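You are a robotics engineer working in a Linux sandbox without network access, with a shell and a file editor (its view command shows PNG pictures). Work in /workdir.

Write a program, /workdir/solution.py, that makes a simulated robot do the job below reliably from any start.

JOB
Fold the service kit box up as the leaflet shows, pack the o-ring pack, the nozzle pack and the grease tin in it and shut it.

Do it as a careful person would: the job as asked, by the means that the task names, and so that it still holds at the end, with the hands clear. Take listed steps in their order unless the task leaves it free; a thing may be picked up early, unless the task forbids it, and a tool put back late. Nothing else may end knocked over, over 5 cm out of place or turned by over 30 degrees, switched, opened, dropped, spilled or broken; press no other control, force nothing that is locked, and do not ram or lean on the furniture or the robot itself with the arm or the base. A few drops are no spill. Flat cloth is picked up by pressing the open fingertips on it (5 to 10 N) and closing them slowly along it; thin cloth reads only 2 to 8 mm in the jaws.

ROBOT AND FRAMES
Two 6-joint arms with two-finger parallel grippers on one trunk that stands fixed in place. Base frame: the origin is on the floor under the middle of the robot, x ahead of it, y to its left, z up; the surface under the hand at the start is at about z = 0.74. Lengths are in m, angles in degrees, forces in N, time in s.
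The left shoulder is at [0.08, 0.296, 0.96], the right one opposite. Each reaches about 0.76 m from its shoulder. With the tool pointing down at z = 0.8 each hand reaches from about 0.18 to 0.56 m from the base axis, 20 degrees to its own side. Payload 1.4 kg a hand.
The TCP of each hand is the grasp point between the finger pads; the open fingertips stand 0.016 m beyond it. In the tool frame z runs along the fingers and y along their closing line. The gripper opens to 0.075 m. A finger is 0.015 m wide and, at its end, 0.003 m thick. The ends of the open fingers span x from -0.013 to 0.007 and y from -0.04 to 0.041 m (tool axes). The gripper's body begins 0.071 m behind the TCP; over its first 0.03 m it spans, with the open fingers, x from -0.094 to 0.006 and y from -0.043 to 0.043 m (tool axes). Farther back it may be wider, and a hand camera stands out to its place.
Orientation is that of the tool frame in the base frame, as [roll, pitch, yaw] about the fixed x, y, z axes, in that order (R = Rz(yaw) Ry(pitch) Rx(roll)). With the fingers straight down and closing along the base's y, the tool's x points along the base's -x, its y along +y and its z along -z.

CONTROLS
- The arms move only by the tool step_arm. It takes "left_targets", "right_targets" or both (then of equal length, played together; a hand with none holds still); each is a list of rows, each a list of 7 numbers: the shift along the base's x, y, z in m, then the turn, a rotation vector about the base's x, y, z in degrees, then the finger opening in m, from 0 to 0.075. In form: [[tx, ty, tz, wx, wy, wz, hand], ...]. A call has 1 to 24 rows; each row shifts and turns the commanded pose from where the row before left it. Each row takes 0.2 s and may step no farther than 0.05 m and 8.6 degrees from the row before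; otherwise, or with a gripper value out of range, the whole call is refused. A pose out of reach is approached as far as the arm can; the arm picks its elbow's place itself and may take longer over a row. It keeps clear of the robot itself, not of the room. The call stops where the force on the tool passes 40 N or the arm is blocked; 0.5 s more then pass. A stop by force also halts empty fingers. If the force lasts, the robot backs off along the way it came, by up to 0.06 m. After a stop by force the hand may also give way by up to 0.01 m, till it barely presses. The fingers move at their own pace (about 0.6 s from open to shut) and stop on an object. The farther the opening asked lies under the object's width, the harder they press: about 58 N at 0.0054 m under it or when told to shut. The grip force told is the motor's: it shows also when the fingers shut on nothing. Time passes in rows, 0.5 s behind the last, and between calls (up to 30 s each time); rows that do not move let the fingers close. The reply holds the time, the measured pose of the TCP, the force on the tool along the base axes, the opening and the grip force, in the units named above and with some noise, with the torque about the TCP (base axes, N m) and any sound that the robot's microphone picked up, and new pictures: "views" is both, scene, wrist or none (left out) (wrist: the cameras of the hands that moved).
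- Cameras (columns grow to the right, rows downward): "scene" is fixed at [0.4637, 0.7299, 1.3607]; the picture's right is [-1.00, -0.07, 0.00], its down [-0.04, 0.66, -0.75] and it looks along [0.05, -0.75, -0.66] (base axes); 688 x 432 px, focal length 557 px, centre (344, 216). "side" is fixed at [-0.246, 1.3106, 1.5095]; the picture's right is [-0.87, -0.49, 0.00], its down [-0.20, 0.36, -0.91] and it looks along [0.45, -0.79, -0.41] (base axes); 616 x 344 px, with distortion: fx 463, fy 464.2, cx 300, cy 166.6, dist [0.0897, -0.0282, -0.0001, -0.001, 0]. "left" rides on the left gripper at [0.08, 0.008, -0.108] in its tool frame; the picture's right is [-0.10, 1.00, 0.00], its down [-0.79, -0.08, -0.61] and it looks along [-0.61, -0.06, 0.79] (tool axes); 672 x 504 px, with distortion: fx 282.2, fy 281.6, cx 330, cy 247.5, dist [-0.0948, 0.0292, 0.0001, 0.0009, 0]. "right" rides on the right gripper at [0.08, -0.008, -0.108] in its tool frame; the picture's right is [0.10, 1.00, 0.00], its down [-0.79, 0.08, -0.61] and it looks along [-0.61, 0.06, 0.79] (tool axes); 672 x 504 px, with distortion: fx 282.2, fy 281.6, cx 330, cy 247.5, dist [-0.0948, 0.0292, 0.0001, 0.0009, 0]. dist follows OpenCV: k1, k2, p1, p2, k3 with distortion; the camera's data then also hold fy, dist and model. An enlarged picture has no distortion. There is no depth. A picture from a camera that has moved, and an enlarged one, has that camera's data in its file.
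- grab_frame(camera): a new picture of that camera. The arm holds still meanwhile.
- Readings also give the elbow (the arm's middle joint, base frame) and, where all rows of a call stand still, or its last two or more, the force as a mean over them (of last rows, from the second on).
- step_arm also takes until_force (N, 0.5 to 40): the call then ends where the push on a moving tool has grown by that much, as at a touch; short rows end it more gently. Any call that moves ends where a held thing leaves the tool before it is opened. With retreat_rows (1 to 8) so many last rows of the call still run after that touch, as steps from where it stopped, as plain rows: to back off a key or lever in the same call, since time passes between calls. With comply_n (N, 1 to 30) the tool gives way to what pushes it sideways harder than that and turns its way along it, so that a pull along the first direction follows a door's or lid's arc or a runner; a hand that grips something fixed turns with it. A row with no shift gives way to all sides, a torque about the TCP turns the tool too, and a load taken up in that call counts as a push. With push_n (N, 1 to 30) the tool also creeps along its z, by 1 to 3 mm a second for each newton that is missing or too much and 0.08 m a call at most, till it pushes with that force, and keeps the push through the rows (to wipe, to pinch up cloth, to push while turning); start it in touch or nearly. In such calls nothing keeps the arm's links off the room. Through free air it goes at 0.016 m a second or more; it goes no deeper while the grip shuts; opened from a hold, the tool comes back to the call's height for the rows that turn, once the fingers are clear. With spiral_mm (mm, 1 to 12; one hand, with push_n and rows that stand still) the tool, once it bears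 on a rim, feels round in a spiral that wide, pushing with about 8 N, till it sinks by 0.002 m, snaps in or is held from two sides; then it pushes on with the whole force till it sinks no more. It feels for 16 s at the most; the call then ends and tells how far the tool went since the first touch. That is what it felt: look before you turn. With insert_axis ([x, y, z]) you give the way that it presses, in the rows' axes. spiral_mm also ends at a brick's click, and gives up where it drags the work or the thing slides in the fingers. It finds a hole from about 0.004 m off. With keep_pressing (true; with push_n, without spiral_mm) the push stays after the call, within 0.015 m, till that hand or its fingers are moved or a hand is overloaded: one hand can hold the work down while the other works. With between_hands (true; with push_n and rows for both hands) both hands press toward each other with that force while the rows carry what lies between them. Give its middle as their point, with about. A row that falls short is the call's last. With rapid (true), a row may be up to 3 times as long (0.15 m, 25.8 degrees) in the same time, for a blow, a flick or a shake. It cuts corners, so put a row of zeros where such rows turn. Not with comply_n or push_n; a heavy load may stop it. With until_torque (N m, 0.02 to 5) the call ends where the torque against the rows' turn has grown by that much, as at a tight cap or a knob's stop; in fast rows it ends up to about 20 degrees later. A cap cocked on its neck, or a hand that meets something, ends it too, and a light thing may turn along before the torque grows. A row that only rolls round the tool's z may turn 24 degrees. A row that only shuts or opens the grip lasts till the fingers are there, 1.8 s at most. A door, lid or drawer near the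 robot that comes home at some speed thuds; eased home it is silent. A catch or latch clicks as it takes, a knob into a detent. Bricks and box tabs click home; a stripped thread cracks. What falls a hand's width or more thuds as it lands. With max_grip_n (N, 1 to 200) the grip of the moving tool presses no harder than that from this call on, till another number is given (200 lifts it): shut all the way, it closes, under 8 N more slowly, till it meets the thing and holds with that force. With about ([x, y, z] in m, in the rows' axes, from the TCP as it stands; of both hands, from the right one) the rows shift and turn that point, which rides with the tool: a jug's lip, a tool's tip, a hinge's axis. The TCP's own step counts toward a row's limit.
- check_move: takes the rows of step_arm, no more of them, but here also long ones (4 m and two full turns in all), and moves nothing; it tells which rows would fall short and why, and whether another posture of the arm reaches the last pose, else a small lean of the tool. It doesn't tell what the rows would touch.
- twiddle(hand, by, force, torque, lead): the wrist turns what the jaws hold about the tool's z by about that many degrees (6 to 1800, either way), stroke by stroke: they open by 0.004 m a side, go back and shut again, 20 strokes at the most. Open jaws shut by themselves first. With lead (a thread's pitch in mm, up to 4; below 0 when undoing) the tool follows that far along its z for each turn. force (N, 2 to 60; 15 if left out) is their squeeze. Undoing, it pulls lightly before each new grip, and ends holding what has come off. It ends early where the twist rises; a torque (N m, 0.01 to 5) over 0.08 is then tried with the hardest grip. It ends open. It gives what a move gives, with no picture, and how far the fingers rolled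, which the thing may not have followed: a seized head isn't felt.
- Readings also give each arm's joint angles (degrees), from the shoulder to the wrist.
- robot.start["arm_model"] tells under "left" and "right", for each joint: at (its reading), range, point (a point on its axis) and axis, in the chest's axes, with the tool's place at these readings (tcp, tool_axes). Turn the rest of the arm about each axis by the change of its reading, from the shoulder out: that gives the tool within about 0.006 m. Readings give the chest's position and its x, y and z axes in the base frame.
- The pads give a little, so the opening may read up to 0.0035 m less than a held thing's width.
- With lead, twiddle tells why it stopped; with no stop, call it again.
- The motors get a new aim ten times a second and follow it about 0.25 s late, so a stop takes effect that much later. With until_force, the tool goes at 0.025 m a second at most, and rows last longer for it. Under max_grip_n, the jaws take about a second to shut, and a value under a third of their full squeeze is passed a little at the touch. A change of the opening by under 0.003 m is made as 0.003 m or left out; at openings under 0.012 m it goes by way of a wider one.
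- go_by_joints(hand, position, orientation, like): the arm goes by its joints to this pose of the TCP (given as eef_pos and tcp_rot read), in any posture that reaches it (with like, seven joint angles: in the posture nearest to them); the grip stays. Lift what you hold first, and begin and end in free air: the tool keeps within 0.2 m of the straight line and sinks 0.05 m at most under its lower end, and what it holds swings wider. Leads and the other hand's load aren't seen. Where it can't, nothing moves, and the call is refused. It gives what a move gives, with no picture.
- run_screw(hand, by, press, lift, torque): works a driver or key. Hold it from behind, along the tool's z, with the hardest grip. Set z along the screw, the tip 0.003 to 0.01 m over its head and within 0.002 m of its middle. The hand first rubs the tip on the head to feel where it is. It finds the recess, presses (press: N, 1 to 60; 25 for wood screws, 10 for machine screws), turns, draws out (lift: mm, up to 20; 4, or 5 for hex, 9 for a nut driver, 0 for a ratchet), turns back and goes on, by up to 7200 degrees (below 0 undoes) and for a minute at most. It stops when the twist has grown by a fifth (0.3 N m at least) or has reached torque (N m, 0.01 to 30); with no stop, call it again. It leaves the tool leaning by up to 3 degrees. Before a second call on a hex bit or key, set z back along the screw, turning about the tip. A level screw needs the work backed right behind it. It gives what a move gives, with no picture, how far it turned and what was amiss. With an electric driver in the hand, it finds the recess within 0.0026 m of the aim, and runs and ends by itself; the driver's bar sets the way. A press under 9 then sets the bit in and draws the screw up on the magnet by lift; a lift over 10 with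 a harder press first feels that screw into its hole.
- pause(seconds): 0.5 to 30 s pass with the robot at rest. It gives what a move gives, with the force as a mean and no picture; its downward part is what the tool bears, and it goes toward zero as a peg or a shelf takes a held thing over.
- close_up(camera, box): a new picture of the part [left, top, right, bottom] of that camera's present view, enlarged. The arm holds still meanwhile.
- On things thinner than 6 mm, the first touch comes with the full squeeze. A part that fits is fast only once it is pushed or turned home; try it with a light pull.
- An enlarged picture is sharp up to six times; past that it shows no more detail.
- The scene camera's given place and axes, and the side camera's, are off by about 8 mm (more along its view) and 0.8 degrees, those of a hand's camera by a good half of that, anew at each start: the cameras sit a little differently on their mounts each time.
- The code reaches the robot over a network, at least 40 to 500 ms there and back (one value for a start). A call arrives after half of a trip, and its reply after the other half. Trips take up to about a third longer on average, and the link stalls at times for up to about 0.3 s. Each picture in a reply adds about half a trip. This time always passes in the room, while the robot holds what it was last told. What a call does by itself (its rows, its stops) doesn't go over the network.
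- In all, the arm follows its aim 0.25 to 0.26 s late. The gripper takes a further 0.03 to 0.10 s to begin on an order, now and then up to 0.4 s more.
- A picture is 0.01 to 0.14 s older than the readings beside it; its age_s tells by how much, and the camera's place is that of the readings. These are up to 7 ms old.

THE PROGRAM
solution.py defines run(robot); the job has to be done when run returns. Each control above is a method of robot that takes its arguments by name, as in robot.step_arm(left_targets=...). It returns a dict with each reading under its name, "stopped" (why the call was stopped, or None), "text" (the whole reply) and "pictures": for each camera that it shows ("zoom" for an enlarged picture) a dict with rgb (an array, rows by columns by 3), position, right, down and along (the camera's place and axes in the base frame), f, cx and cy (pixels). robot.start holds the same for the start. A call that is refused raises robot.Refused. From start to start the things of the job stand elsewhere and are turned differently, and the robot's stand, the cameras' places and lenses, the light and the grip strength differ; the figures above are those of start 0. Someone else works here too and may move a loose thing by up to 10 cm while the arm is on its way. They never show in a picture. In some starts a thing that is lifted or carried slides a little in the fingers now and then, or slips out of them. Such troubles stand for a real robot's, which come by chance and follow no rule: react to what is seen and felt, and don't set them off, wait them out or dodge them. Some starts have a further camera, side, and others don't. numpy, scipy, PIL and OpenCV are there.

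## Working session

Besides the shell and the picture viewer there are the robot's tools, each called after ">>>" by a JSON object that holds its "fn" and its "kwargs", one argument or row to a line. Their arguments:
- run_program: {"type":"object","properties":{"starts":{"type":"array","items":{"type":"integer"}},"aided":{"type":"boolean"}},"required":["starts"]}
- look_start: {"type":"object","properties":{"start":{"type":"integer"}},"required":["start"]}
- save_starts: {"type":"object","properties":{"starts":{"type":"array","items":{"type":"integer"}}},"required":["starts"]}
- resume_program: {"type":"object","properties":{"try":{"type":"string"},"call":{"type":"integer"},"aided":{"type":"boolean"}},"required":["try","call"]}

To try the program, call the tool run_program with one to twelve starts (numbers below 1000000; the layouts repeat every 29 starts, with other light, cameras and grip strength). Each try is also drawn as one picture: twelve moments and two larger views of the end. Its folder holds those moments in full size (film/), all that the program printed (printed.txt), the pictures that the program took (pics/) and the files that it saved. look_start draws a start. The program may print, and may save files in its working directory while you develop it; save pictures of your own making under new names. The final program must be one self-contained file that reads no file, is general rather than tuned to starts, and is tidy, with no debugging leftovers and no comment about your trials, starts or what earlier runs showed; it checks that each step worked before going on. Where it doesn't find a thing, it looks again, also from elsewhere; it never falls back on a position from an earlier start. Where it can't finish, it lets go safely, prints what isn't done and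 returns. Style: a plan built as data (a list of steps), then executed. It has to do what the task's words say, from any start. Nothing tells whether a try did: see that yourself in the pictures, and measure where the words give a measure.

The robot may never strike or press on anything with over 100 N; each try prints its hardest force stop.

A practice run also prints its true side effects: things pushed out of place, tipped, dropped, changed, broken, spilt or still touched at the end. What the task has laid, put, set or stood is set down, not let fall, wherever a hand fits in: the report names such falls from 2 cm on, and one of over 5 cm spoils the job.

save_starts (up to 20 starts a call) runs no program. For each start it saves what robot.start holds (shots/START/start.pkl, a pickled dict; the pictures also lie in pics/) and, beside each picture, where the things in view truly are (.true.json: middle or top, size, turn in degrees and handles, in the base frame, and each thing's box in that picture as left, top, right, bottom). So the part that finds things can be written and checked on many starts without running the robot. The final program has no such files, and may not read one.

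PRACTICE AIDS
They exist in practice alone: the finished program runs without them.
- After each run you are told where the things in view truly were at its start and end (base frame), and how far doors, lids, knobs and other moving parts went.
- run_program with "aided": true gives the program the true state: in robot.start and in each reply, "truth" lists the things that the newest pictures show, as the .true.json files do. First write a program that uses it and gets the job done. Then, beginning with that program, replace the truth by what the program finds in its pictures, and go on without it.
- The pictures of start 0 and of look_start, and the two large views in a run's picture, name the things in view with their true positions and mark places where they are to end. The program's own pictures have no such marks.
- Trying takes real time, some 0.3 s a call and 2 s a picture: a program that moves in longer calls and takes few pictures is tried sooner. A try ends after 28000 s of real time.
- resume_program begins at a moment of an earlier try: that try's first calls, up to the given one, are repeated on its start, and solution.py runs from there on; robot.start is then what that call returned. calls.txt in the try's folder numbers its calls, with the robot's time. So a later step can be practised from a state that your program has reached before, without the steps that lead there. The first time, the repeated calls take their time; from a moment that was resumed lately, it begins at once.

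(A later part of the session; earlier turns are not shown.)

```bash
cd /workdir; ls; wc -l src/*.py exp/dev.py; cat build.sh; cat src/task.py
```

```text
__pycache__
build.sh
exp
pics
runs
shots
solution.py
src
start0
tmp
   49 src/body.py
   77 src/card.py
  183 src/find.py
  127 src/kin.py
  242 src/motion.py
  344 src/task.py
  277 src/track.py
   51 src/vision.py
  444 src/work.py
  116 exp/dev.py
 1910 total
#!/bin/bash
cd /workdir; cat src/kin.py src/card.py src/vision.py src/motion.py src/body.py src/track.py src/find.py src/work.py src/task.py "$@" > solution.py; python3 -c "import runpy; runpy.run_path('solution.py')['run']" && echo built


# ---------------------------------------------------------------- handling the things

# Poses of the left hand's fingertips for calibration: place (mm), roll, pitch and yaw.
HIGH_VIEWS = [((-30, 60, 160), 0, 0, 0), ((30, 170, 140), -25, 10, -40), ((-20, 0, 140), 12, 12, 30)]
LOW_VIEWS = [((0, 180, 70), -55, 8, 0), ((0, 110, 70), -30, 5, 0), ((-25, 0, 45), 0, 0, 0), ((-20, 60, 90), 22, 10, 0),
             ((0, 60, 70), 0, 10, -80), ((-80, 30, 60), 0, 28, 0), ((-60, 90, 80), -10, 0, 30)]

# Where the card and the hands sweep low over the table, about the blank's working place (mm).
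WORK_AREA = [(-200, 340), (100, 340), (110, 220), (300, 150), (320, -30), (230, -200), (90, -265), (-200, -265)]


def room(points, areas):
    """The least distance of points from the convex hulls of the areas; below zero inside."""
    hulls = [cv2.convexHull(np.float32(area[:, :2])) for area in areas]
    return min(-cv2.pointPolygonTest(hull, (float(p[0]), float(p[1])), True) for hull in hulls for p in points)


def clear_of_board(way):
    points = apply(way.T, np.vstack(hand_parts(way.opening)))
    return np.hypot(np.maximum(points[:, 0] - BOARD[:, 0].max(), 0), np.maximum(points[:, 2] - BOARD[:, 2].max(), 0)).min() > .026


class Job(Folder):
    """All that the steps of the plan do and check."""

    def __init__(self, robot):
        super().__init__(Rig(robot), None)
        self.eyes = Eyes(self.rig)
        self.things = [Thing("o-ring pack", (75, 45, 18), dark_blue, (32, 25)),
                       Thing("nozzle pack", (85, 36, 19), yellow, (27, -29)),
                       Thing("grease tin", (47, 47, 18), red, (-46, -2))]
        self.looks, self.tips, self.places = {hand: [] for hand in HANDS}, {hand: [] for hand in HANDS}, []
        self.home = None
        self.held = {}
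        self.seen = dict.fromkeys(HINGES, 0.)

    # Looking and calibrating.

    def find_blank(self):
        self.park(*HANDS)
        for camera in CAMERAS:
            view = self.eyes.take(camera)
            box = search_card([view], Box(pose(None, (.39, 0, TABLE))), .22, 44)
            fit_card([view], box, np.zeros(6), {}, [[.015] * 3 + [.05] * 3], [.015, .01, .006, .003, .002])
            hits = agreement([view], box)
            if share(hits) > .8 and hits.sum() > 100:
                self.box = box
                self.survey(HIGH_VIEWS, pose(None, (.37, 0, TABLE)), .08)
                self.home = pose(None, (np.clip(self.box.T[0, 3] - .06, .36, .40), 0, TABLE))
                return
        raise Trouble("no camera shows the blank")

    def survey(self, poses, frame, slack):
        """Calibrate the arms and the cameras on the flat blank, seen from these poses."""
        def seen_from(hand):
            view, arm = self.eyes.aligned(hand, self.box, slack), self.arms[hand]
            return [(arm.q, arm.side, len(self.places), inv(self.box.T) @ view.T)] if view else []

        looks = {hand: seen_from(hand) for hand in HANDS}
        for hand, s in SIGN.items():
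            arm = self.arms[hand]
            for (x, y, z), roll, pitch, yaw in poses:
                way = self.way(leaning(s * roll, pitch, s * yaw), (x, s * y, z), OPEN * (z < 50), frame=frame)
                if not arm.reaches(way.T):
                    continue
                self.rig.go(hand, way, speed=.2)
                looks[hand] += seen_from(hand)
                if way.opening:
                    view = self.eyes.take(hand, apply(arm.T, tip_marks(OPEN + .05)))
                    pixels = fingertips_in(view, arm.mount, arm.opening)
                    self.tips[hand] += [] if pixels is None else [(view, arm.opening, pixels)]
            self.park(hand)
        if min(map(len, looks.values())) <= len(poses) / 2:
            raise Trouble("the hands' cameras show too little of the blank")
        looks = {hand: self.looks[hand] + looks[hand] for hand in HANDS}
        places, misfits = calibrate(self.arms, looks, self.tips, [*self.places, self.box.T])
        self.misfits = misfits
        if np.percentile(misfits, 80) > .002:
            raise Trouble("the views of the blank disagree")
        self.looks, self.places, self.box.T = looks, places, places[-1]
        for hand in HANDS:
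            self.rig.go(hand, Way(PARK[hand], 0.))
        self.eyes.register(self.box)

    def look(self, creases={}):
        """Park the hands and see how the card and the things lie now."""
        self.park(*HANDS)
        for margin in (.05, .2):
            views = [self.eyes.take(camera, extent(self.box, margin)) for camera in CAMERAS]
            for thing in self.things:
                if thing.T is not None and not self.packed(thing):
                    thing.find(views, thing.T[:3, 3], .12)
            for view in views:
                view.hidden |= silhouette(view, [t.corners(2) for t in self.things if t.T is not None], 2)
            box, self.trust = follow_card(views, self.box, self.seen, creases)
            if self.trust > .55:
                self.box, self.seen = box, dict(box.angles)
                return views
        raise Trouble("the pictures do not show the box clearly")

    def search_table(self, things):
        """Look for things all over the table: from the parking poses, then from over either side."""
        for y in (None, .33, .12):
            views = [self.eyes.take("scene")]
            for hand, s in SIGN.items():
                if y:
                    self.rig.go(hand, Way(tool_at(leaning(0, 5), np.array([.30, s * y, .96])), 0.), speed=.2)
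                views.append(self.eyes.take(hand))
                self.park(hand)
            things = [thing for thing in things if not thing.find(views, np.array([.42, -.02, TABLE]), .42)]
            if not things:
                return
        raise Trouble(f"the {things[0].name} is nowhere to be seen")

    # Moving things.

    def hand_for(self, thing):
        return "left" if thing.T[1, 3] > self.box.T[1, 3] else "right"

    def reaching(self, hand, point, push=0, shift=(0, 0)):
        """Shut fingertips at a point, pointing down, or outward where it is far."""
        out = (point - self.arms[hand].shoulder) * [1, 1, 0]
        tilt = np.clip((np.linalg.norm(out) - .43) * 210, 0, 42)
        R = rotvec(np.cross(unit(out), UP) * np.radians(tilt)) @ leaning(0, 0, .6 * np.degrees(np.arctan2(out[1], out[0])))
        return Way(tool_at(R, point), 0., (*shift, -push))

    def slide(self, tracks, force):
        """Press fingertips on the first points of their tracks and draw what lies there along."""
        for hand, track in tracks.items():
            self.approach(hand, self.reaching(hand, track[0] + .01 * UP), within=.002)
        self.rig.move({hand: [self.reaching(hand, track[0]), self.reaching(hand, track[0], force)]
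                       for hand, track in tracks.items()}, .03)
        self.rig.move({hand: [self.reaching(hand, p, force, .35 * force * unit(track[-1] - track[0])[:2]) for p in track]
                       for hand, track in tracks.items()}, .06)
        self.rig.move({hand: self.rise(hand, .04) for hand in tracks}, .05)

    def straighten(self):
        d = difference(self.box.T, self.home)
        self.slide({hand: [apply(shifted(self.box.T, d * t), (-.02, .1 * s, CARD)) for t in np.linspace(0, 1, 6)]
                    for hand, s in SIGN.items()}, 5)

    def others(self, thing):
        return [other.corners() for other in self.things if other is not thing]

    def sweep(self):
        """The area that the blank covers on its way to its working place."""
        return np.vstack([outline_points(self.box), outline_points(Box(self.home))])

    def work_area(self):
        return apply(self.home, np.c_[WORK_AREA, np.zeros(len(WORK_AREA))] / 1000)

    def grasp_for(self, hand, thing):
        """The best way to take a thing from above, if there is one."""
        yaws = np.arange(-90, 91, 15) if thing.round else (yaw_of(thing.T) + 90) % 180 + np.array([-270, -90, 90])
        opening = min(thing.size[1] + .024, OPEN)
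        ways = {yaw: Way(tool_at(leaning(0, 0, yaw), thing.T[:3, 3] + .005 * UP), opening) for yaw in yaws if abs(yaw) < 130}

        def merit(yaw):
            fingers = apply(ways[yaw].T, block((-20, 7), np.array([-1, 1]) * (opening * 500 + 5), 0))
            return min(room(fingers, self.others(thing)), .012) - 1e-5 * abs(yaw)

        for yaw in sorted(ways, key=merit, reverse=True):
            if self.arms[hand].reaches(ways[yaw].T, ways[yaw].moved(.07 * UP).T) and clear_of_board(ways[yaw]):
                return ways[yaw]

    def draw_near(self, hand, thing):
        """Draw a thing that cannot be taken where it lies to where it can."""
        start, areas = thing.T[:3, 3], [*self.others(thing), outline_points(self.box)]
        ends = block(np.arange(min(start[0] * 1000 + 60, 380), 540, 15), np.arange(-335, 330, 15), TABLE * 1000)
        ends = ends[np.abs(np.linalg.norm((ends - self.arms[hand].shoulder)[:, :2], axis=1) - .36) < .07]
        end = max(ends, key=lambda end: 3 * min(room(np.linspace(start, end, 6)[2:], areas), .055) - np.linalg.norm(end - start))
        self.slide({hand: np.linspace(start, end, 6) + thing.size[2] * UP}, 4)
        thing.T = pose(thing.T[:3, :3], end)

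    def pick(self, thing):
        """Take a thing up and tell the hand; a thing that first had to be drawn nearer gives None."""
        hand = self.hand_for(thing)
        for _ in range(4):
            seen, grasp = thing.T[:3, 3], self.grasp_for(hand, thing)
            over = grasp.moved(.06 * UP) if grasp else self.reaching(hand, seen + .08 * UP)
            self.approach(hand, over, self.headroom(hand), .003)
            if not thing.find([self.eyes.take(hand)], seen, .12):
                self.park(hand)
                self.search_table([thing])
                return None
            if np.linalg.norm(thing.T[:3, 3] - seen) < .012:
                break
        grasp = self.grasp_for(hand, thing)
        if grasp is None:
            return self.draw_near(hand, thing)
        self.rig.go(hand, grasp.moved(.025 * UP))
        self.rig.reach(hand, grasp, speed=.06, within=.002)
        self.rig.grip(hand, 0., max_grip_n=25)
        self.held[hand] = thing
        self.check_hold(hand)
        thing.T = self.arms[hand].T @ inv(grasp.T) @ thing.T
        return hand

    def headroom(self, hand):
        """The height for the fingertips to cross the box at."""
        return max(outline_points(self.box)[:, 2].max() - TABLE + .02, .065) if hand == "right" else .075

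    def check_hold(self, hand):
        thing = self.held[hand]
        if abs(self.arms[hand].opening - thing.size[1] + .001) > .005:
            raise Trouble(f"the {thing.name} is not held properly")

    def put(self, hand, target, height):
        """Carry the held thing to a pose and set it down there."""
        thing, arm = self.held[hand], self.arms[hand]
        hold = inv(thing.T) @ arm.T
        askew = yaw_of(hold @ pose(DOWN))
        there = Way(target @ pose(rz(-askew if thing.round else 180 * round(askew / 180))) @ hold, 0.)
        self.approach(hand, there.moved(min(height - .005, .058) * UP), height, .003)
        self.check_hold(hand)
        self.rig.go(hand, there.moved(.015 * UP), speed=.06)
        self.rig.reach(hand, there, speed=.04, within=.0015)
        thing.T = target
        self.release(hand)

    def release(self, hand):
        self.rig.grip(hand, min(self.held.pop(hand).size[1] + .009, OPEN), max_grip_n=200)

    def set_aside(self, areas):
        """Move the first thing that lies in any of these areas to a free spot."""
        thing = self.in_the_way(areas)[0]
        hand = self.pick(thing)
        if hand:
            spots = block(np.arange(385, 540, 10), SIGN[hand] * np.arange(200, 335, 10), TABLE * 1000)
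            spots = spots[np.linalg.norm((spots - self.arms[hand].shoulder)[:, :2], axis=1) < .455]
            outline = thing.corners() @ thing.T[:3, :3] - thing.T[:3, 3] @ thing.T[:3, :3]
            spot = max(spots, key=lambda p: 3 * min(room(outline + p, [*areas, *self.others(thing)]), .02)
                       + min(room(outline + p, [self.work_area()]), .02) - .02 * p[0] * -SIGN[hand])
            self.put(hand, pose(None, spot), .035)

    def in_the_way(self, areas):
        return [thing for thing in self.things if not self.packed(thing) and room(thing.corners(), areas) < .008]

    def packed(self, thing):
        return bool(np.all(np.abs(apply(inv(self.box.T), thing.corners()) - [.002, 0, .012]) < [.06, .081, .02]))

    def withdraw(self):
        """Set down what is held, let go of the card, and park."""
        for hand, arm in self.arms.items():
            if hand in self.held:
                if arm.opening > .01:
                    self.rig.go(hand, Way(arm.T, 0.).moved((TABLE + .005 - apply(arm.T, TIP)[2]) * UP), until_force=8)
                self.release(hand)
            elif apply(arm.T, TIP)[2] < TABLE + .19:
                here = Way(arm.T, arm.opening + .012 * (arm.opening > .001))
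                self.rig.go(hand, here, here.moved(-.035 * arm.T[:3, 2] + .005 * UP), speed=.05)
        self.park(*HANDS)

    def pack(self, thing):
        hand = self.pick(thing)
        if hand:
            self.put(hand, self.frame @ pose(None, (*np.divide(thing.berth, 1000), CARD - .001)), self.headroom(hand))

    def turned(self, x, y):
        """A place for the box with its front to the left, no nearer than the table allows."""
        return pose(rz(-90), (max(x, self.home[0, 3] - .03), y, TABLE))

    def lies_at(self, T, within=.012, turn=3):
        d = difference(self.box.T, T)
        return np.linalg.norm(d[:3]) < within and abs(np.degrees(d[5])) < turn


# ---------------------------------------------------------------- the plan

Step = namedtuple("Step", "name act done creases tries", defaults=({}, 3))


def plan(job):
    def bend(name, act, crease, low, high, creases):
        return Step(name, act, lambda: low <= job.box.angles[crease] <= high, creases)

    def place(name, act, x, y):
        return Step(name, lambda: act(job.turned(x, y)), lambda: job.lies_at(job.turned(x, y), .016, 4))

    def clear(name, area):
        return Step(name, lambda: job.set_aside([area()]), lambda: not job.in_the_way([area()]), {}, 9)

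    front = {"front wall": (0, 96), "wall top": (0, 96)}
    back = {"back wall": (0, 96)}
    return [
        Step("find the blank", job.find_blank, lambda: job.home is not None, None),
        Step("find the things to pack", partial(job.search_table, job.things),
             lambda: all(thing.T is not None for thing in job.things), None),
        clear("clear the blank's way", job.sweep),
        Step("lay the blank straight", job.straighten, lambda: job.lies_at(job.home), {}, 5),
        clear("make room for folding", job.work_area),
        Step("calibrate close to the blank", lambda: job.survey(LOW_VIEWS, job.box.T, .01), lambda: len(job.places) > 1),
        bend("lift the right side", job.lift_right_side, "right side", 6, 110, {"right side": (0, 45)}),
        bend("lift the left side", job.lift_left_side, "left side", 6, 110, {"right side": (0, 111), "left side": (0, 45)}),
        *[bend(f"stand the {hand} side up", partial(job.stand_side, hand), f"{hand} side", 76, 100, {f"{hand} side": (0, 111)})
          for hand in ("right", "left")],
        *[bend(f"fold the {hand} {end} ear in", partial(job.fold_ear, hand, end), f"{hand} {end} ear", 76, 106,
               {f"{hand} {end} ear": (0, 135)}) for hand in HANDS for end in ENDS],
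        place("turn the front to the left", job.turn_box, .385, .045),
        bend("lift the front wall", job.lift_front, "front wall", 7, 100, {"front wall": (0, 60)}),
        bend("bend the front wall's top", job.roll_front, "wall top", 45, 110, front),
        Step("lock the front wall", job.lock_front,
             lambda: job.box.angles["front wall"] > 82 and job.box.angles["wall top"] + job.box.angles["inner wall"] > 168,
             front | {"inner wall": (0, 111)}),
        place("bring the left wing within reach", job.shift_tray, .365, .12),
        bend("raise the back wall and fold the left wing", partial(job.fold_wing, "left"), "left wing", 80, 104,
             back | {"left wing": (0, 120)}),
        place("bring the right wing within reach", job.shift_tray, .40, .14),
        bend("fold the right wing", partial(job.fold_wing, "right"), "right wing", 80, 104, back | {"right wing": (0, 120)}),
        place("bring the tuck within reach", job.shift_tray, .38, .11),
        bend("fold the tuck", job.bend_tuck, "tuck", 48, 95, back | {"tuck": (0, 96)}),
        place("bring the box between the hands", job.shift_tray, .36, .025),
        *[Step(f"pack the {thing.name}", partial(job.pack, thing), partial(job.packed, thing), {}, 7) for thing in job.things],
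        bend("shut the box", job.shut, "lid", 86, 100, back | {"lid": (0, 96), "tuck": (30, 102)}),
    ]


def carry_out(job, step):
    """Do a step till the pictures show it done, or its tries are used up."""
    for _ in range(step.tries):
        if step.done():
            return True
        try:
            try:
                step.act()
            except (Trouble, job.rig.robot.Refused) as trouble:
                print(f"{step.name}: {trouble}")
                job.withdraw()
            if step.creases is not None:
                job.look(step.creases)
        except (Trouble, job.rig.robot.Refused) as trouble:
            print(f"{step.name}: {trouble}")
    return step.done()


def run(robot):
    job = Job(robot)
    steps = plan(job)
    while steps and carry_out(job, steps[0]):
        steps.pop(0)
    job.withdraw()
    print("Not done: " + "; ".join(step.name for step in steps) if steps else "The box is folded, packed and shut.")
```

```bash
cd /workdir; cat src/work.py
```

```text
# ---------------------------------------------------------------- folding

ENDS = {"front": -1, "back": 1}


class Folder:
    """The moves that fold the card. Places are in mm on the flat blank or in the box frame."""

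    def __init__(self, rig, box):
        self.rig, self.arms, self.box = rig, rig.arms, box

    @property
    def frame(self):
        """The box frame, turned by quarters so that it runs with the base's axes."""
        return self.box.T @ pose(rz(-90 * round(yaw_of(self.box.T) / 90)))

    def way(self, R, point, opening, finger=0, push=(0, 0, 0), frame=None):
        """Waypoint with one fingertip (finger = 1 or -1 along the tool's y) or their middle at a point."""
        frame = self.frame if frame is None else frame
        tip = TIP + [0, finger * opening / 2, 0]
        return Way(frame @ pose(R, np.divide(point, 1000) - R @ tip), opening, self.frame[:3, :3] @ push)

    def tip(self, hand, finger=0):
        arm = self.arms[hand]
        return apply(inv(self.frame) @ arm.T, TIP + [0, finger * arm.opening / 2, 0]) * 1000

    def wait(self, seconds):
        self.rig.take(self.rig.robot.pause(seconds=seconds))

    def rise(self, hand, height):
        """Waypoints that take a hand straight up till its fingertips are that high above the table."""
        arm = self.arms[hand]
        here = Way(arm.T, arm.grip)
        return [here, here.moved(UP * max(TABLE + height - apply(arm.T, TIP)[2], 0))]

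    def approach(self, hand, way, height=.075, within=.0012):
        """Go over the box to a waypoint, and down to it."""
        above = way.moved(UP * max(TABLE + height - apply(way.T, TIP)[2], 0))
        self.rig.go(hand, *self.rise(hand, height), above, speed=.2)
        self.rig.reach(hand, way, speed=.08, within=within)

    def park(self, *hands):
        """Take hands up and aside to where their cameras see the box, with the fingers shut."""
        hands = [hand for hand in hands if np.linalg.norm(difference(self.arms[hand].T, PARK[hand])) > .02]
        if hands:
            over = {hand: self.rise(hand, .11) for hand in hands}
            self.rig.move({hand: [*over[hand], Way(PARK[hand], 0.)] for hand in hands}, .2)
        for hand in hands:
            if not self.arms[hand].aim_known:
                self.rig.reset(hand, Way(PARK[hand]).moved(np.array([.01, 0, -.015])).T)
                self.rig.go(hand, Way(PARK[hand], 0.))

    def hold(self, hand, x, y, lean=30, force=18, opening=.07):
        """Pin the card to the table with both fingertips, one behind the other."""
        R = leaning(-SIGN[hand] * lean, 0, -SIGN[hand] * 90)
        touch = 3 + 6.5 * sind(lean)
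        self.approach(hand, self.way(R, (x, y, touch + 9), opening), within=.002)
        self.rig.go(hand, self.way(R, (x, y, touch - 2), opening), self.way(R, (x, y, touch), opening, push=-force * UP), speed=.02)

    def pin(self, hand, x, y, lean=25, force=18, top=3):
        """Pin the card to the table with the shut fingers."""
        R = leaning(-SIGN[hand] * lean, 5)
        self.approach(hand, self.way(R, (x, y, top + 10), 0.), within=.002)
        self.rig.go(hand, self.way(R, (x, y, top - 1), 0.),
                    self.way(R, (x, y, top + 1), 0., push=force * np.array([0, -.18 * SIGN[hand], -1])), speed=.02)

    def carry(self, hand, target, lift=.006):
        """Take the box, which this hand grips, to another place on the table."""
        arm, middle = self.arms[hand], pose(None, (.058, 0, 0))
        grip = inv(self.box.T @ middle) @ arm.T
        d = difference(self.box.T @ middle, target @ middle)
        ways = [Way(shifted(self.box.T @ middle, d * t) @ grip, arm.grip) for t in np.linspace(0, 1, 10)]
        self.rig.go(hand, *[way.moved(UP * lift) for way in ways], ways[-1], speed=.08)
        self.box.T = arm.T @ inv(middle @ grip)
        self.box.T = pose(rz(yaw_of(self.box.T)), (*self.box.T[:2, 3], TABLE))

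    def let_go(self, hand):
        self.rig.go(hand, *self.rise(hand, apply(self.arms[hand].T, TIP)[2] - TABLE + .018), speed=.04)

    # The sides. A flap that lies flat gives a finger no way under it. So it is pinned, and the
    # rest of the blank is tilted about its crease, after which it stands up a little.

    def lift_edge(self, hand, hinge, span, push, top=50, opening=.06, rolls=(-6, 16)):
        """Lift an edge on this hand's side with a fingertip, about a crease that is pinned."""
        s = SIGN[hand]

        def on_edge(angle, push, out=0, up=0):
            R = leaning(s * np.interp(angle, (0, top), rolls), .25 * angle)
            point = (0, s * (hinge + span * cosd(angle) + out), span * sind(angle) + up)
            return self.way(R, point, opening, s, (0, -s * push * cosd(angle), -push * sind(angle) - 2 * (angle + up == 0)))

        self.approach(hand, on_edge(0, 0, 5, 8))
        self.rig.go(hand, on_edge(0, 0, 5, .1), on_edge(0, 0, 5), on_edge(0, 1), on_edge(0, push), speed=.02)
        self.rig.go(hand, *[on_edge(a, push) for a in np.linspace(0, top, 11)[1:]], speed=.07)
        self.wait(8)
        self.rig.go(hand, *[on_edge(a, .6 * push) for a in np.linspace(top, 15, 8)[1:]], on_edge(10, 0), on_edge(10, 0, 15, 1), speed=.07)

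    def flap_frame(self, hand, flap, angles, still="floor"):
        """Frame on a flap's crease that runs with the base's axes if the flap lies flat on this hand's side."""
        point, axis = hinge_line(flap)
        x = SIGN[hand] * axis
        return self.box.bent(angles, still).frames()[flap] @ pose(np.c_[x, np.cross(UP, x), UP], point)

    def on_flap(self, hand, flap, angles, radius, pitch=0, opening=0., press=0, still="floor", along=0, push=(0, 0, 0)):
        """Waypoint in line with a flap, the card being bent to these angles."""
        s = SIGN[hand]
        return self.way(leaning(-s * 90, pitch), (along, s * radius, 0), opening, 0, push - press * UP,
                        self.flap_frame(hand, flap, angles, still))

    def on_side(self, hand, *args, **more):
        return self.on_flap(hand, hand + " side", *args, **more)

    def swing_side(self, hand, end, radius, pitch=0, press=0):
        start = self.box.angles[hand + " side"]
        angles = np.linspace(start, end, int(abs(end - start) / 9) + 2)[1:]
        self.rig.go(hand, *[self.on_side(hand, {hand + " side": a}, radius, pitch, 0., press) for a in angles], speed=.08)
        self.box.angles[hand + " side"] = end

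    def take_flap(self, hand, flap, width, crease):
        """Slide a finger under a flap that stands up a little on a crease, and grip it."""
        s, opening = SIGN[hand], .014
        slope = max(38, self.box.angles[crease])
        R = leaning(s * (slope - 90))
        edge = apply(inv(self.frame) @ self.flap_frame(hand, flap, {}), (0, s * width / 1000, 0)) * 1000 - [0, 0, 1.5]
        depth = min((edge[2] + 1.5 - 4) / sind(slope) + 2, 20)
        under = edge + R[:, 2] * depth
        under[2] = max(under[2] - 2, 4)
        self.approach(hand, self.way(R, (0, edge[1] + s * 8, under[2]), opening, s))
        self.rig.go(hand, self.way(R, under, opening, s), speed=.02)
        self.rig.go(hand, self.on_flap(hand, flap, {crease: slope}, width - depth, 0, opening), speed=.03)
        self.rig.grip(hand, 0.)
        self.box.angles[crease] = slope
        return width - depth

    def take_side(self, hand):
        """Grip a side, and raise it if it hardly stands up. Tells how far from its crease it is held."""
        side = hand + " side"
        if self.box.angles[side] > 35:
            self.approach(hand, self.on_side(hand, {}, 60, 0, .026), within=.003)
            self.rig.reach(hand, self.on_side(hand, {}, 20, 0, .026), speed=.05)
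            self.rig.grip(hand, 0.)
            return 20
        radius = self.take_flap(hand, side, 45.3, side)
        self.swing_side(hand, 105, radius, 0, 2)
        self.swing_side(hand, 50, radius)
        return radius

    def lift_right_side(self):
        self.hold("right", 0, -112, 20)
        self.lift_edge("left", -86.5, 218.3, 6)
        self.let_go("right")
        self.box.angles["right side"] = 10

    def lift_left_side(self):
        radius = self.take_side("right")
        self.swing_side("right", 50, radius)
        self.hold("left", 0, 112, 20)
        self.tilt_by_side("right", radius)
        self.box.angles["left side"] = 12
        self.park("left")
        self.set_side("right")

    def stand_side(self, hand):
        self.take_side(hand)
        self.set_side(hand)

    def tilt_by_side(self, hand, radius):
        """Tilt the blank by the side that this hand grips, while the other side is pinned."""
        far = OTHER[hand] + " side"
        up = [self.on_side(hand, {far: a, hand + " side": 50 - .4 * a}, radius, 0, still=far) for a in range(0, 57, 7)]
        self.rig.go(hand, *up[1:], speed=.08)
        self.wait(8)
        self.rig.go(hand, *up[:1:-1], speed=.08)
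        self.let_go(OTHER[hand])
        self.rig.go(hand, up[0], speed=.08)

    def set_side(self, hand):
        """Bend a raised side well over, so that it springs back to upright."""
        radius, pitch = 22, 33
        self.rig.grip(hand, .016)
        self.rig.reach(hand, self.on_side(hand, {}, radius, pitch, .016))
        self.rig.grip(hand, 0.)
        self.swing_side(hand, 141, radius, pitch, 3)
        self.wait(20)
        self.swing_side(hand, 83, radius, pitch)
        self.rig.grip(hand, .02)
        self.rig.go(hand, self.on_side(hand, {}, 60, pitch, .02))

    # The ears. A fresh crease is stiffer than the side's folded one, so it is first bent in the
    # grip; then the ear is swept round and pinched toward the side.

    def crease_ear(self, hand, end):
        s, e, ear = SIGN[hand], ENDS[end], f"{hand} {end} ear"

        def on_ear(angle, side, opening=0., height=26):
            frame = self.box.bent({ear: angle, hand + " side": side}).frames()[ear]
            return self.way(leaning(-s * 90, 13 * e), (e * 98, s * (86.5 + height), 1.5), opening, frame=frame)

        angle, side = self.box.angles[ear], self.box.angles[hand + " side"]
        self.approach(hand, on_ear(angle, side, .024), within=.002)
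        self.rig.grip(hand, 0.)
        self.rig.go(hand, *[on_ear(a, 88) for a in np.linspace(angle, 68, 8)[1:]], on_ear(55, 88), on_ear(42, 86), speed=.08)
        self.rig.grip(hand, .02)
        self.box.angles[ear] = 32

    def set_ear(self, hand, end, over):
        s, e, ear = SIGN[hand], ENDS[end], f"{hand} {end} ear"
        hinge = np.array([e * 65.7, s * 86.5])
        finger = np.array([(x, -s * y, z - 16) for z, flare, thick in FINGER_SECTIONS for x in (flare, 6.5) for y in (0, thick)])
        finger = np.vstack([np.linspace(a, b, 8) for a, b in zip(finger, finger[4:])])

        def behind(angle, push=0, clear=0):
            def by(angles, values):
                return np.interp(angle, angles, values)

            R = leaning(0, 12 if e > 0 else by((50, 100), (-13, 0)))
            along, ahead = np.array([e * cosd(angle), -s * sind(angle)]), np.array([-e * sind(angle), -s * cosd(angle)])
            corners = finger @ R.T
            front = (corners[corners[:, 2] < 16, :2] @ ahead).max()
            point = hinge + along * by((90, 130), (40, 33 + 3 * e)) - ahead * (1.5 + front + clear)
            gap = by((70, 105), (104, 88.5)) - s * point[1]
            return self.way(R, (*point, 27), gap / 1000, -s, (*ahead * push * by((40, 70, 100, 130), (0, 1, 1, 0)), 0))

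        angle = self.box.angles[ear]
        self.approach(hand, behind(angle, clear=12), within=.002)
        self.rig.go(hand, *[behind(a, 1) for a in np.linspace(angle, over, 13)], speed=.04)
        self.wait(15)
        self.rig.go(hand, *[behind(a) for a in np.linspace(over, 78, 9)[1:]], speed=.05)
        self.box.angles[ear] = 92

    def fold_ear(self, hand, end):
        angle = self.box.angles[f"{hand} {end} ear"]
        self.hold(OTHER[hand], 60 if end == "front" else -12, -55 * SIGN[hand], opening=.06)
        if angle < 22:
            self.crease_ear(hand, end)
        self.set_ear(hand, end, 155 if angle < 55 else 165)
        self.rig.go(hand, *self.rise(hand, .1))
        self.let_go(OTHER[hand])

    # The front, with the box turned so that it lies to the left.

    def turn_box(self, target):
        radius = self.take_side("left")
        self.swing_side("left", 100, radius)
        self.carry("left", target)
        self.rig.grip("left", .026)
        self.box.angles["left side"] = 84

    def lift_front(self):
        self.pin("right", 0, 0)
        self.lift_edge("left", 69.1, 94.7, 9)
        self.box.angles["front wall"] = 13

    def roll_front(self, over=112):
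        """Raise the front wall, grip its flap right down to the upper crease and bend that."""
        self.pin("right", 0, -25, 35)
        radius = self.take_flap("left", "inner wall", 42.9, "front wall")
        angles = np.linspace(self.box.angles["front wall"], 85, 7)[1:]
        self.rig.go("left", *[self.on_flap("left", "inner wall", {"front wall": a}, radius, 0, 0., 1) for a in angles], speed=.06)

        def on_top(angle, press=0, opening=0.):
            return self.on_flap("left", "wall top", {"front wall": max(85 - angle, 3), "wall top": angle}, 2.5, 0, opening, press)

        self.rig.grip("left", .014)
        self.rig.reach("left", on_top(0, 0, .014), speed=.04)
        self.rig.grip("left", 0.)
        self.rig.go("left", *[on_top(a, min(a / 4, 5)) for a in np.linspace(0, 82, 11)[1:]], speed=.05)
        self.park("right")
        self.rig.go("left", *[on_top(a, 5) for a in np.linspace(82, over, 6)[1:]], speed=.05)
        self.wait(15)
        self.rig.go("left", *[on_top(a, 2) for a in np.linspace(over, 70, 7)[1:]], speed=.06)
        self.rig.grip("left", .03)
        self.rig.go("left", *self.rise("left", .09))
        self.box.angles |= {"front wall": 12, "wall top": 62}

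    def lock_front(self):
        """Fold the inner wall down over the ears and pinch its tabs into the floor's slots."""
        self.pin("right", 0, -25, 35)
        self.raise_front()
        self.rig.go("left", self.over_front(48), speed=.03)
        self.rig.follow("left", [self.over_front(a) for a in (55, 70, 85, 95, 105, 115, 130, 145, 160, 172)], .03)
        self.rig.grip("left", .023)
        self.rig.go("left", self.way(leaning(), (0, 71, 8), .023, 1, -UP), speed=.02)
        self.rig.grip("left", 0.)
        self.rig.grip("left", .03)
        self.box.angles |= {"front wall": 89, "wall top": 83, "inner wall": 96}

    def behind_front(self, angle, push=0, out=0):
        """The outer finger under or behind the front wall, the inner one high over the flap."""
        R = leaning(np.interp(angle, (40, 85), (-40, -50)))
        along, outward = np.array([0, cosd(angle), sind(angle)]), np.array([0, sind(angle), -cosd(angle)])
        face = np.array([0, 69.1, 1.5]) + 1.5 * outward
        corner = face + 47 * along
        point = face + 39 * along if angle > 50 else corner + R[:, 2] * min(10.5, (corner[2] - 4) / sind(50))
        return self.way(R, point + [0, out, 0], OPEN, 1, -push * outward)

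    def raise_front(self):
        """Wedge the outer finger under the front wall and push it upright."""
        angle = self.box.angles["front wall"]
        self.approach("left", self.behind_front(angle, out=12))
        self.rig.go("left", *[self.behind_front(a, min(3.5, (a - angle) / 6)) for a in np.linspace(angle, 88, 13)], speed=.05)

    def over_front(self, angle, front=89):
        """The outer finger behind the upright front wall, the inner one on the inner wall."""
        top = min(angle, 90)
        frames = self.box.bent({"front wall": front, "wall top": top, "inner wall": angle - top}).frames()
        inner = apply(inv(self.frame) @ frames["inner wall"], (-.152, 0, 0)) * 1000
        height = min(inner[2], 40)
        across = np.array([0, 70.6 + height * cosd(front), height]) - inner
        R = leaning(np.degrees(np.arctan2(across[2], across[1])))
        push = 0, np.interp(angle, (60, 95), (-3.5, -.5)), -np.interp(angle, (60, 90, 105, 180), (0, 4, 8, 6))
        return self.way(R, inner, np.linalg.norm(across) / 1000, -1, push)

    # The lid, which lies to the right.

    def on_front(self, opening=0., tip=0):
        """Waypoint astride the finished front wall, the box being tipped over its foot."""
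        return self.way(leaning(), (0, 65.6, 24), opening, frame=self.tipping(tip) @ self.frame)

    def grip_front(self):
        self.approach("left", self.on_front(.035))
        self.rig.grip("left", 0.)

    def shift_tray(self, target):
        self.grip_front()
        self.carry("left", target, .003)
        self.rig.grip("left", .035)

    def tipping(self, angle):
        return turn_about(self.box.at(-70.6, 0, 0), -self.box.T[:3, 1], np.radians(angle))

    def on_wing(self, side, angle, back, opening=0., out=0, tip=0, push=0):
        """Waypoint that takes a wing by its end, the fingers pointing along its crease."""
        s, wing = SIGN[side], side + " wing"
        frames = self.box.bent({wing: angle, "back wall": back}).frames()
        R = rz(s * 10) @ np.array([[0, 0, -1], [-s, 0, 0], [0, s, 0]])
        way = self.way(R, (209 + out, s * 110, 1.5), opening, frame=self.tipping(tip) @ frames[wing])
        way.push = push * frames["lid"][:3, :3] @ (1, 0, 1)
        return way

    def take_wing(self, side, angle, tip=0):
        back, now = self.box.angles["back wall"], self.box.angles[side + " wing"]
        lag = apply(self.on_wing(side, now, back, tip=tip).T, TIP) - apply(self.on_wing(side, angle, back, tip=tip).T, TIP)
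        self.approach("right", self.on_wing(side, angle + 14, back, .04, 42, tip).moved(lag), .12, .004)
        self.rig.reach("right", self.on_wing(side, angle, back, .04, 0, tip).moved(lag), within=.002)
        self.rig.grip("right", 0.)

    def raise_back(self):
        """Tip the box till a finger fits under a wing, and hold the lid up while the box goes down."""
        self.rig.go("left", *[self.on_front(tip=a) for a in (7, 14, 20)])
        self.take_wing("left", 18, 20)
        steps = np.linspace(0, 1, 9)[1:]
        self.rig.move({"left": [self.on_front(tip=20 - 20 * t) for t in steps],
                       "right": [self.on_wing("left", 18, 32 * t, tip=20 - 20 * t, push=2) for t in steps]})
        self.box.angles["back wall"] = 32

    def set_wing(self, side, start, high, over=150):
        """Twist the gripped wing well over, while the back wall goes up to high."""
        back = self.box.angles["back wall"]
        angles = np.linspace(start, over, 14)
        self.rig.go("right", *[self.on_wing(side, a, np.interp(a, (start, 90, over), (back, 48, high)), push=2.5) for a in angles])
        self.wait(15)
        self.rig.go("right", *[self.on_wing(side, a, b) for a, b in np.linspace((over, high), (88, 35), 7)[1:]])
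        self.rig.grip("right", .03)
        self.rig.go("right", self.on_wing(side, 88, 35, .03, 85))
        self.box.angles |= {side + " wing": 88, "back wall": 33}

    def fold_wing(self, side):
        """The left hand holds the tray while the right one bends a wing."""
        start, high = (18, 76) if side == "left" else (27, 68)
        start = max(start, self.box.angles[side + " wing"])
        self.grip_front()
        if self.box.angles["back wall"] < 20:
            self.raise_back()
        else:
            self.take_wing(side, start)
        self.set_wing(side, start, high)
        self.rig.grip("left", .035)

    def bend_tuck(self, over=105):
        """Take the tuck and lower the lid under it, which bends its crease."""
        back = self.box.angles["back wall"]

        def on_tuck(angle, opening=0., radius=20):
            angles = {"tuck": angle, "back wall": np.interp(angle, (0, 30, over), (back, back - 5, 22))}
            return self.on_flap("right", "tuck", angles, radius, 27, opening)

        angle = self.box.angles["tuck"]
        self.grip_front()
        self.approach("right", on_tuck(angle, .04, 55), .12, .004)
        self.rig.reach("right", on_tuck(angle, .04), within=.002)
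        self.rig.grip("right", 0.)
        self.rig.go("right", *[on_tuck(a) for a in np.linspace(angle, over, 10)[1:]])
        self.wait(10)
        self.rig.go("right", *[self.on_flap("right", "tuck", {"tuck": a, "back wall": b}, 20, 27)
                               for a, b in np.linspace((over, 22), (60, back), 6)[1:]])
        self.rig.grip("right", .03)
        self.box.angles["tuck"] = 60
        self.rig.go("right", self.on_flap("right", "tuck", {}, 55, 27, .03))
        self.rig.grip("left", .035)

    def on_lid(self, lid, back=90, push=0, clear=6, press=0):
        """The inner fingertip on the outside of the lid, the outer one over its crease."""
        F = inv(self.frame) @ self.box.bent({"lid": lid, "back wall": back}).frames()["lid"]
        R = leaning(min(np.interp(back, (35, 60), (76, 68)), 180 - lid - back - clear), np.interp(back, (40, 75), (26, 5)))
        force = push * (F[:3, 2] + .3 * F[:3, 0] * (lid > 0)) + press * np.array([0, .25, -1])
        return self.way(R, apply(F, (.19, 0, 0)) * 1000, np.interp(back, (35, 70), (.03, .071)), 1, force)

    def lower_lid(self):
        """Push the back wall upright and the lid down till its wings are in, and hold it there."""
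        lid, back = self.box.angles["lid"], self.box.angles["back wall"]
        start = self.on_lid(lid, back - 5)
        self.approach("right", start.moved(-.055 * start.T[:3, 2]), .12, .004)
        self.rig.go("right", start, self.on_lid(lid, back))
        self.rig.go("right", *[self.on_lid(lid, b, 1.7) for b in np.linspace(back, 90, 8)[1:]], speed=.08)
        for a in (20, 38, 48, 58):
            self.rig.follow("right", [self.on_lid(a, 90, 2.8)], .05, .003, (3, 3, 3))
        self.rig.go("right", self.on_lid(60, 90, 2, 0), self.on_lid(60, 90, 0, -2, 15), speed=.03)
        self.box.angles |= {"lid": 62, "back wall": 90}

    def on_tuck(self, angle, lid, out=0):
        """The left hand's shut fingers on the outside of the tuck."""
        F = inv(self.frame) @ self.box.bent({"tuck": angle, "lid": lid}).frames()["tuck"]
        push = .15 * max(angle - self.box.angles["tuck"], 0)
        return self.way(leaning(-45, 5), apply(F, (.2706, 0, -.001 - out / 1000)) * 1000, 0., 0, push * F[:3, 2])

    def tuck_in(self):
        angle, lid = self.box.angles["tuck"], self.box.angles["lid"]
        here = Way(self.arms["left"].T, 0.)
        self.rig.go("left", here, here.moved(-.04 * here.T[:3, 2]), self.on_tuck(angle, lid, 25), self.on_tuck(angle, lid, 5))
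        for a, b in ((angle + 12, lid + 2), (88, 66), (102, 68), (103, 74)):
            self.rig.follow("left", [self.on_tuck(a, b)], .03, .002, (3, 5, 5))
        self.rig.go("right", *[self.on_lid(a, 90, 0, -1, 15) for a in (66, 72, 78, 83)], speed=.04)
        self.rig.go("left", Way(self.arms["left"].T, 0.), self.on_tuck(90, 74, 30))
        self.rig.go("right", self.on_lid(90, 90, 0, 0, 12), self.on_lid(90, 90, 0, 5, 10), speed=.04)
        self.let_go("right")
        self.box.angles |= {"lid": 91, "back wall": 89, "tuck": 86}

    def shut(self):
        self.pin("left", 0, 66, 50, 15, 48)
        self.lower_lid()
        self.tuck_in()
```

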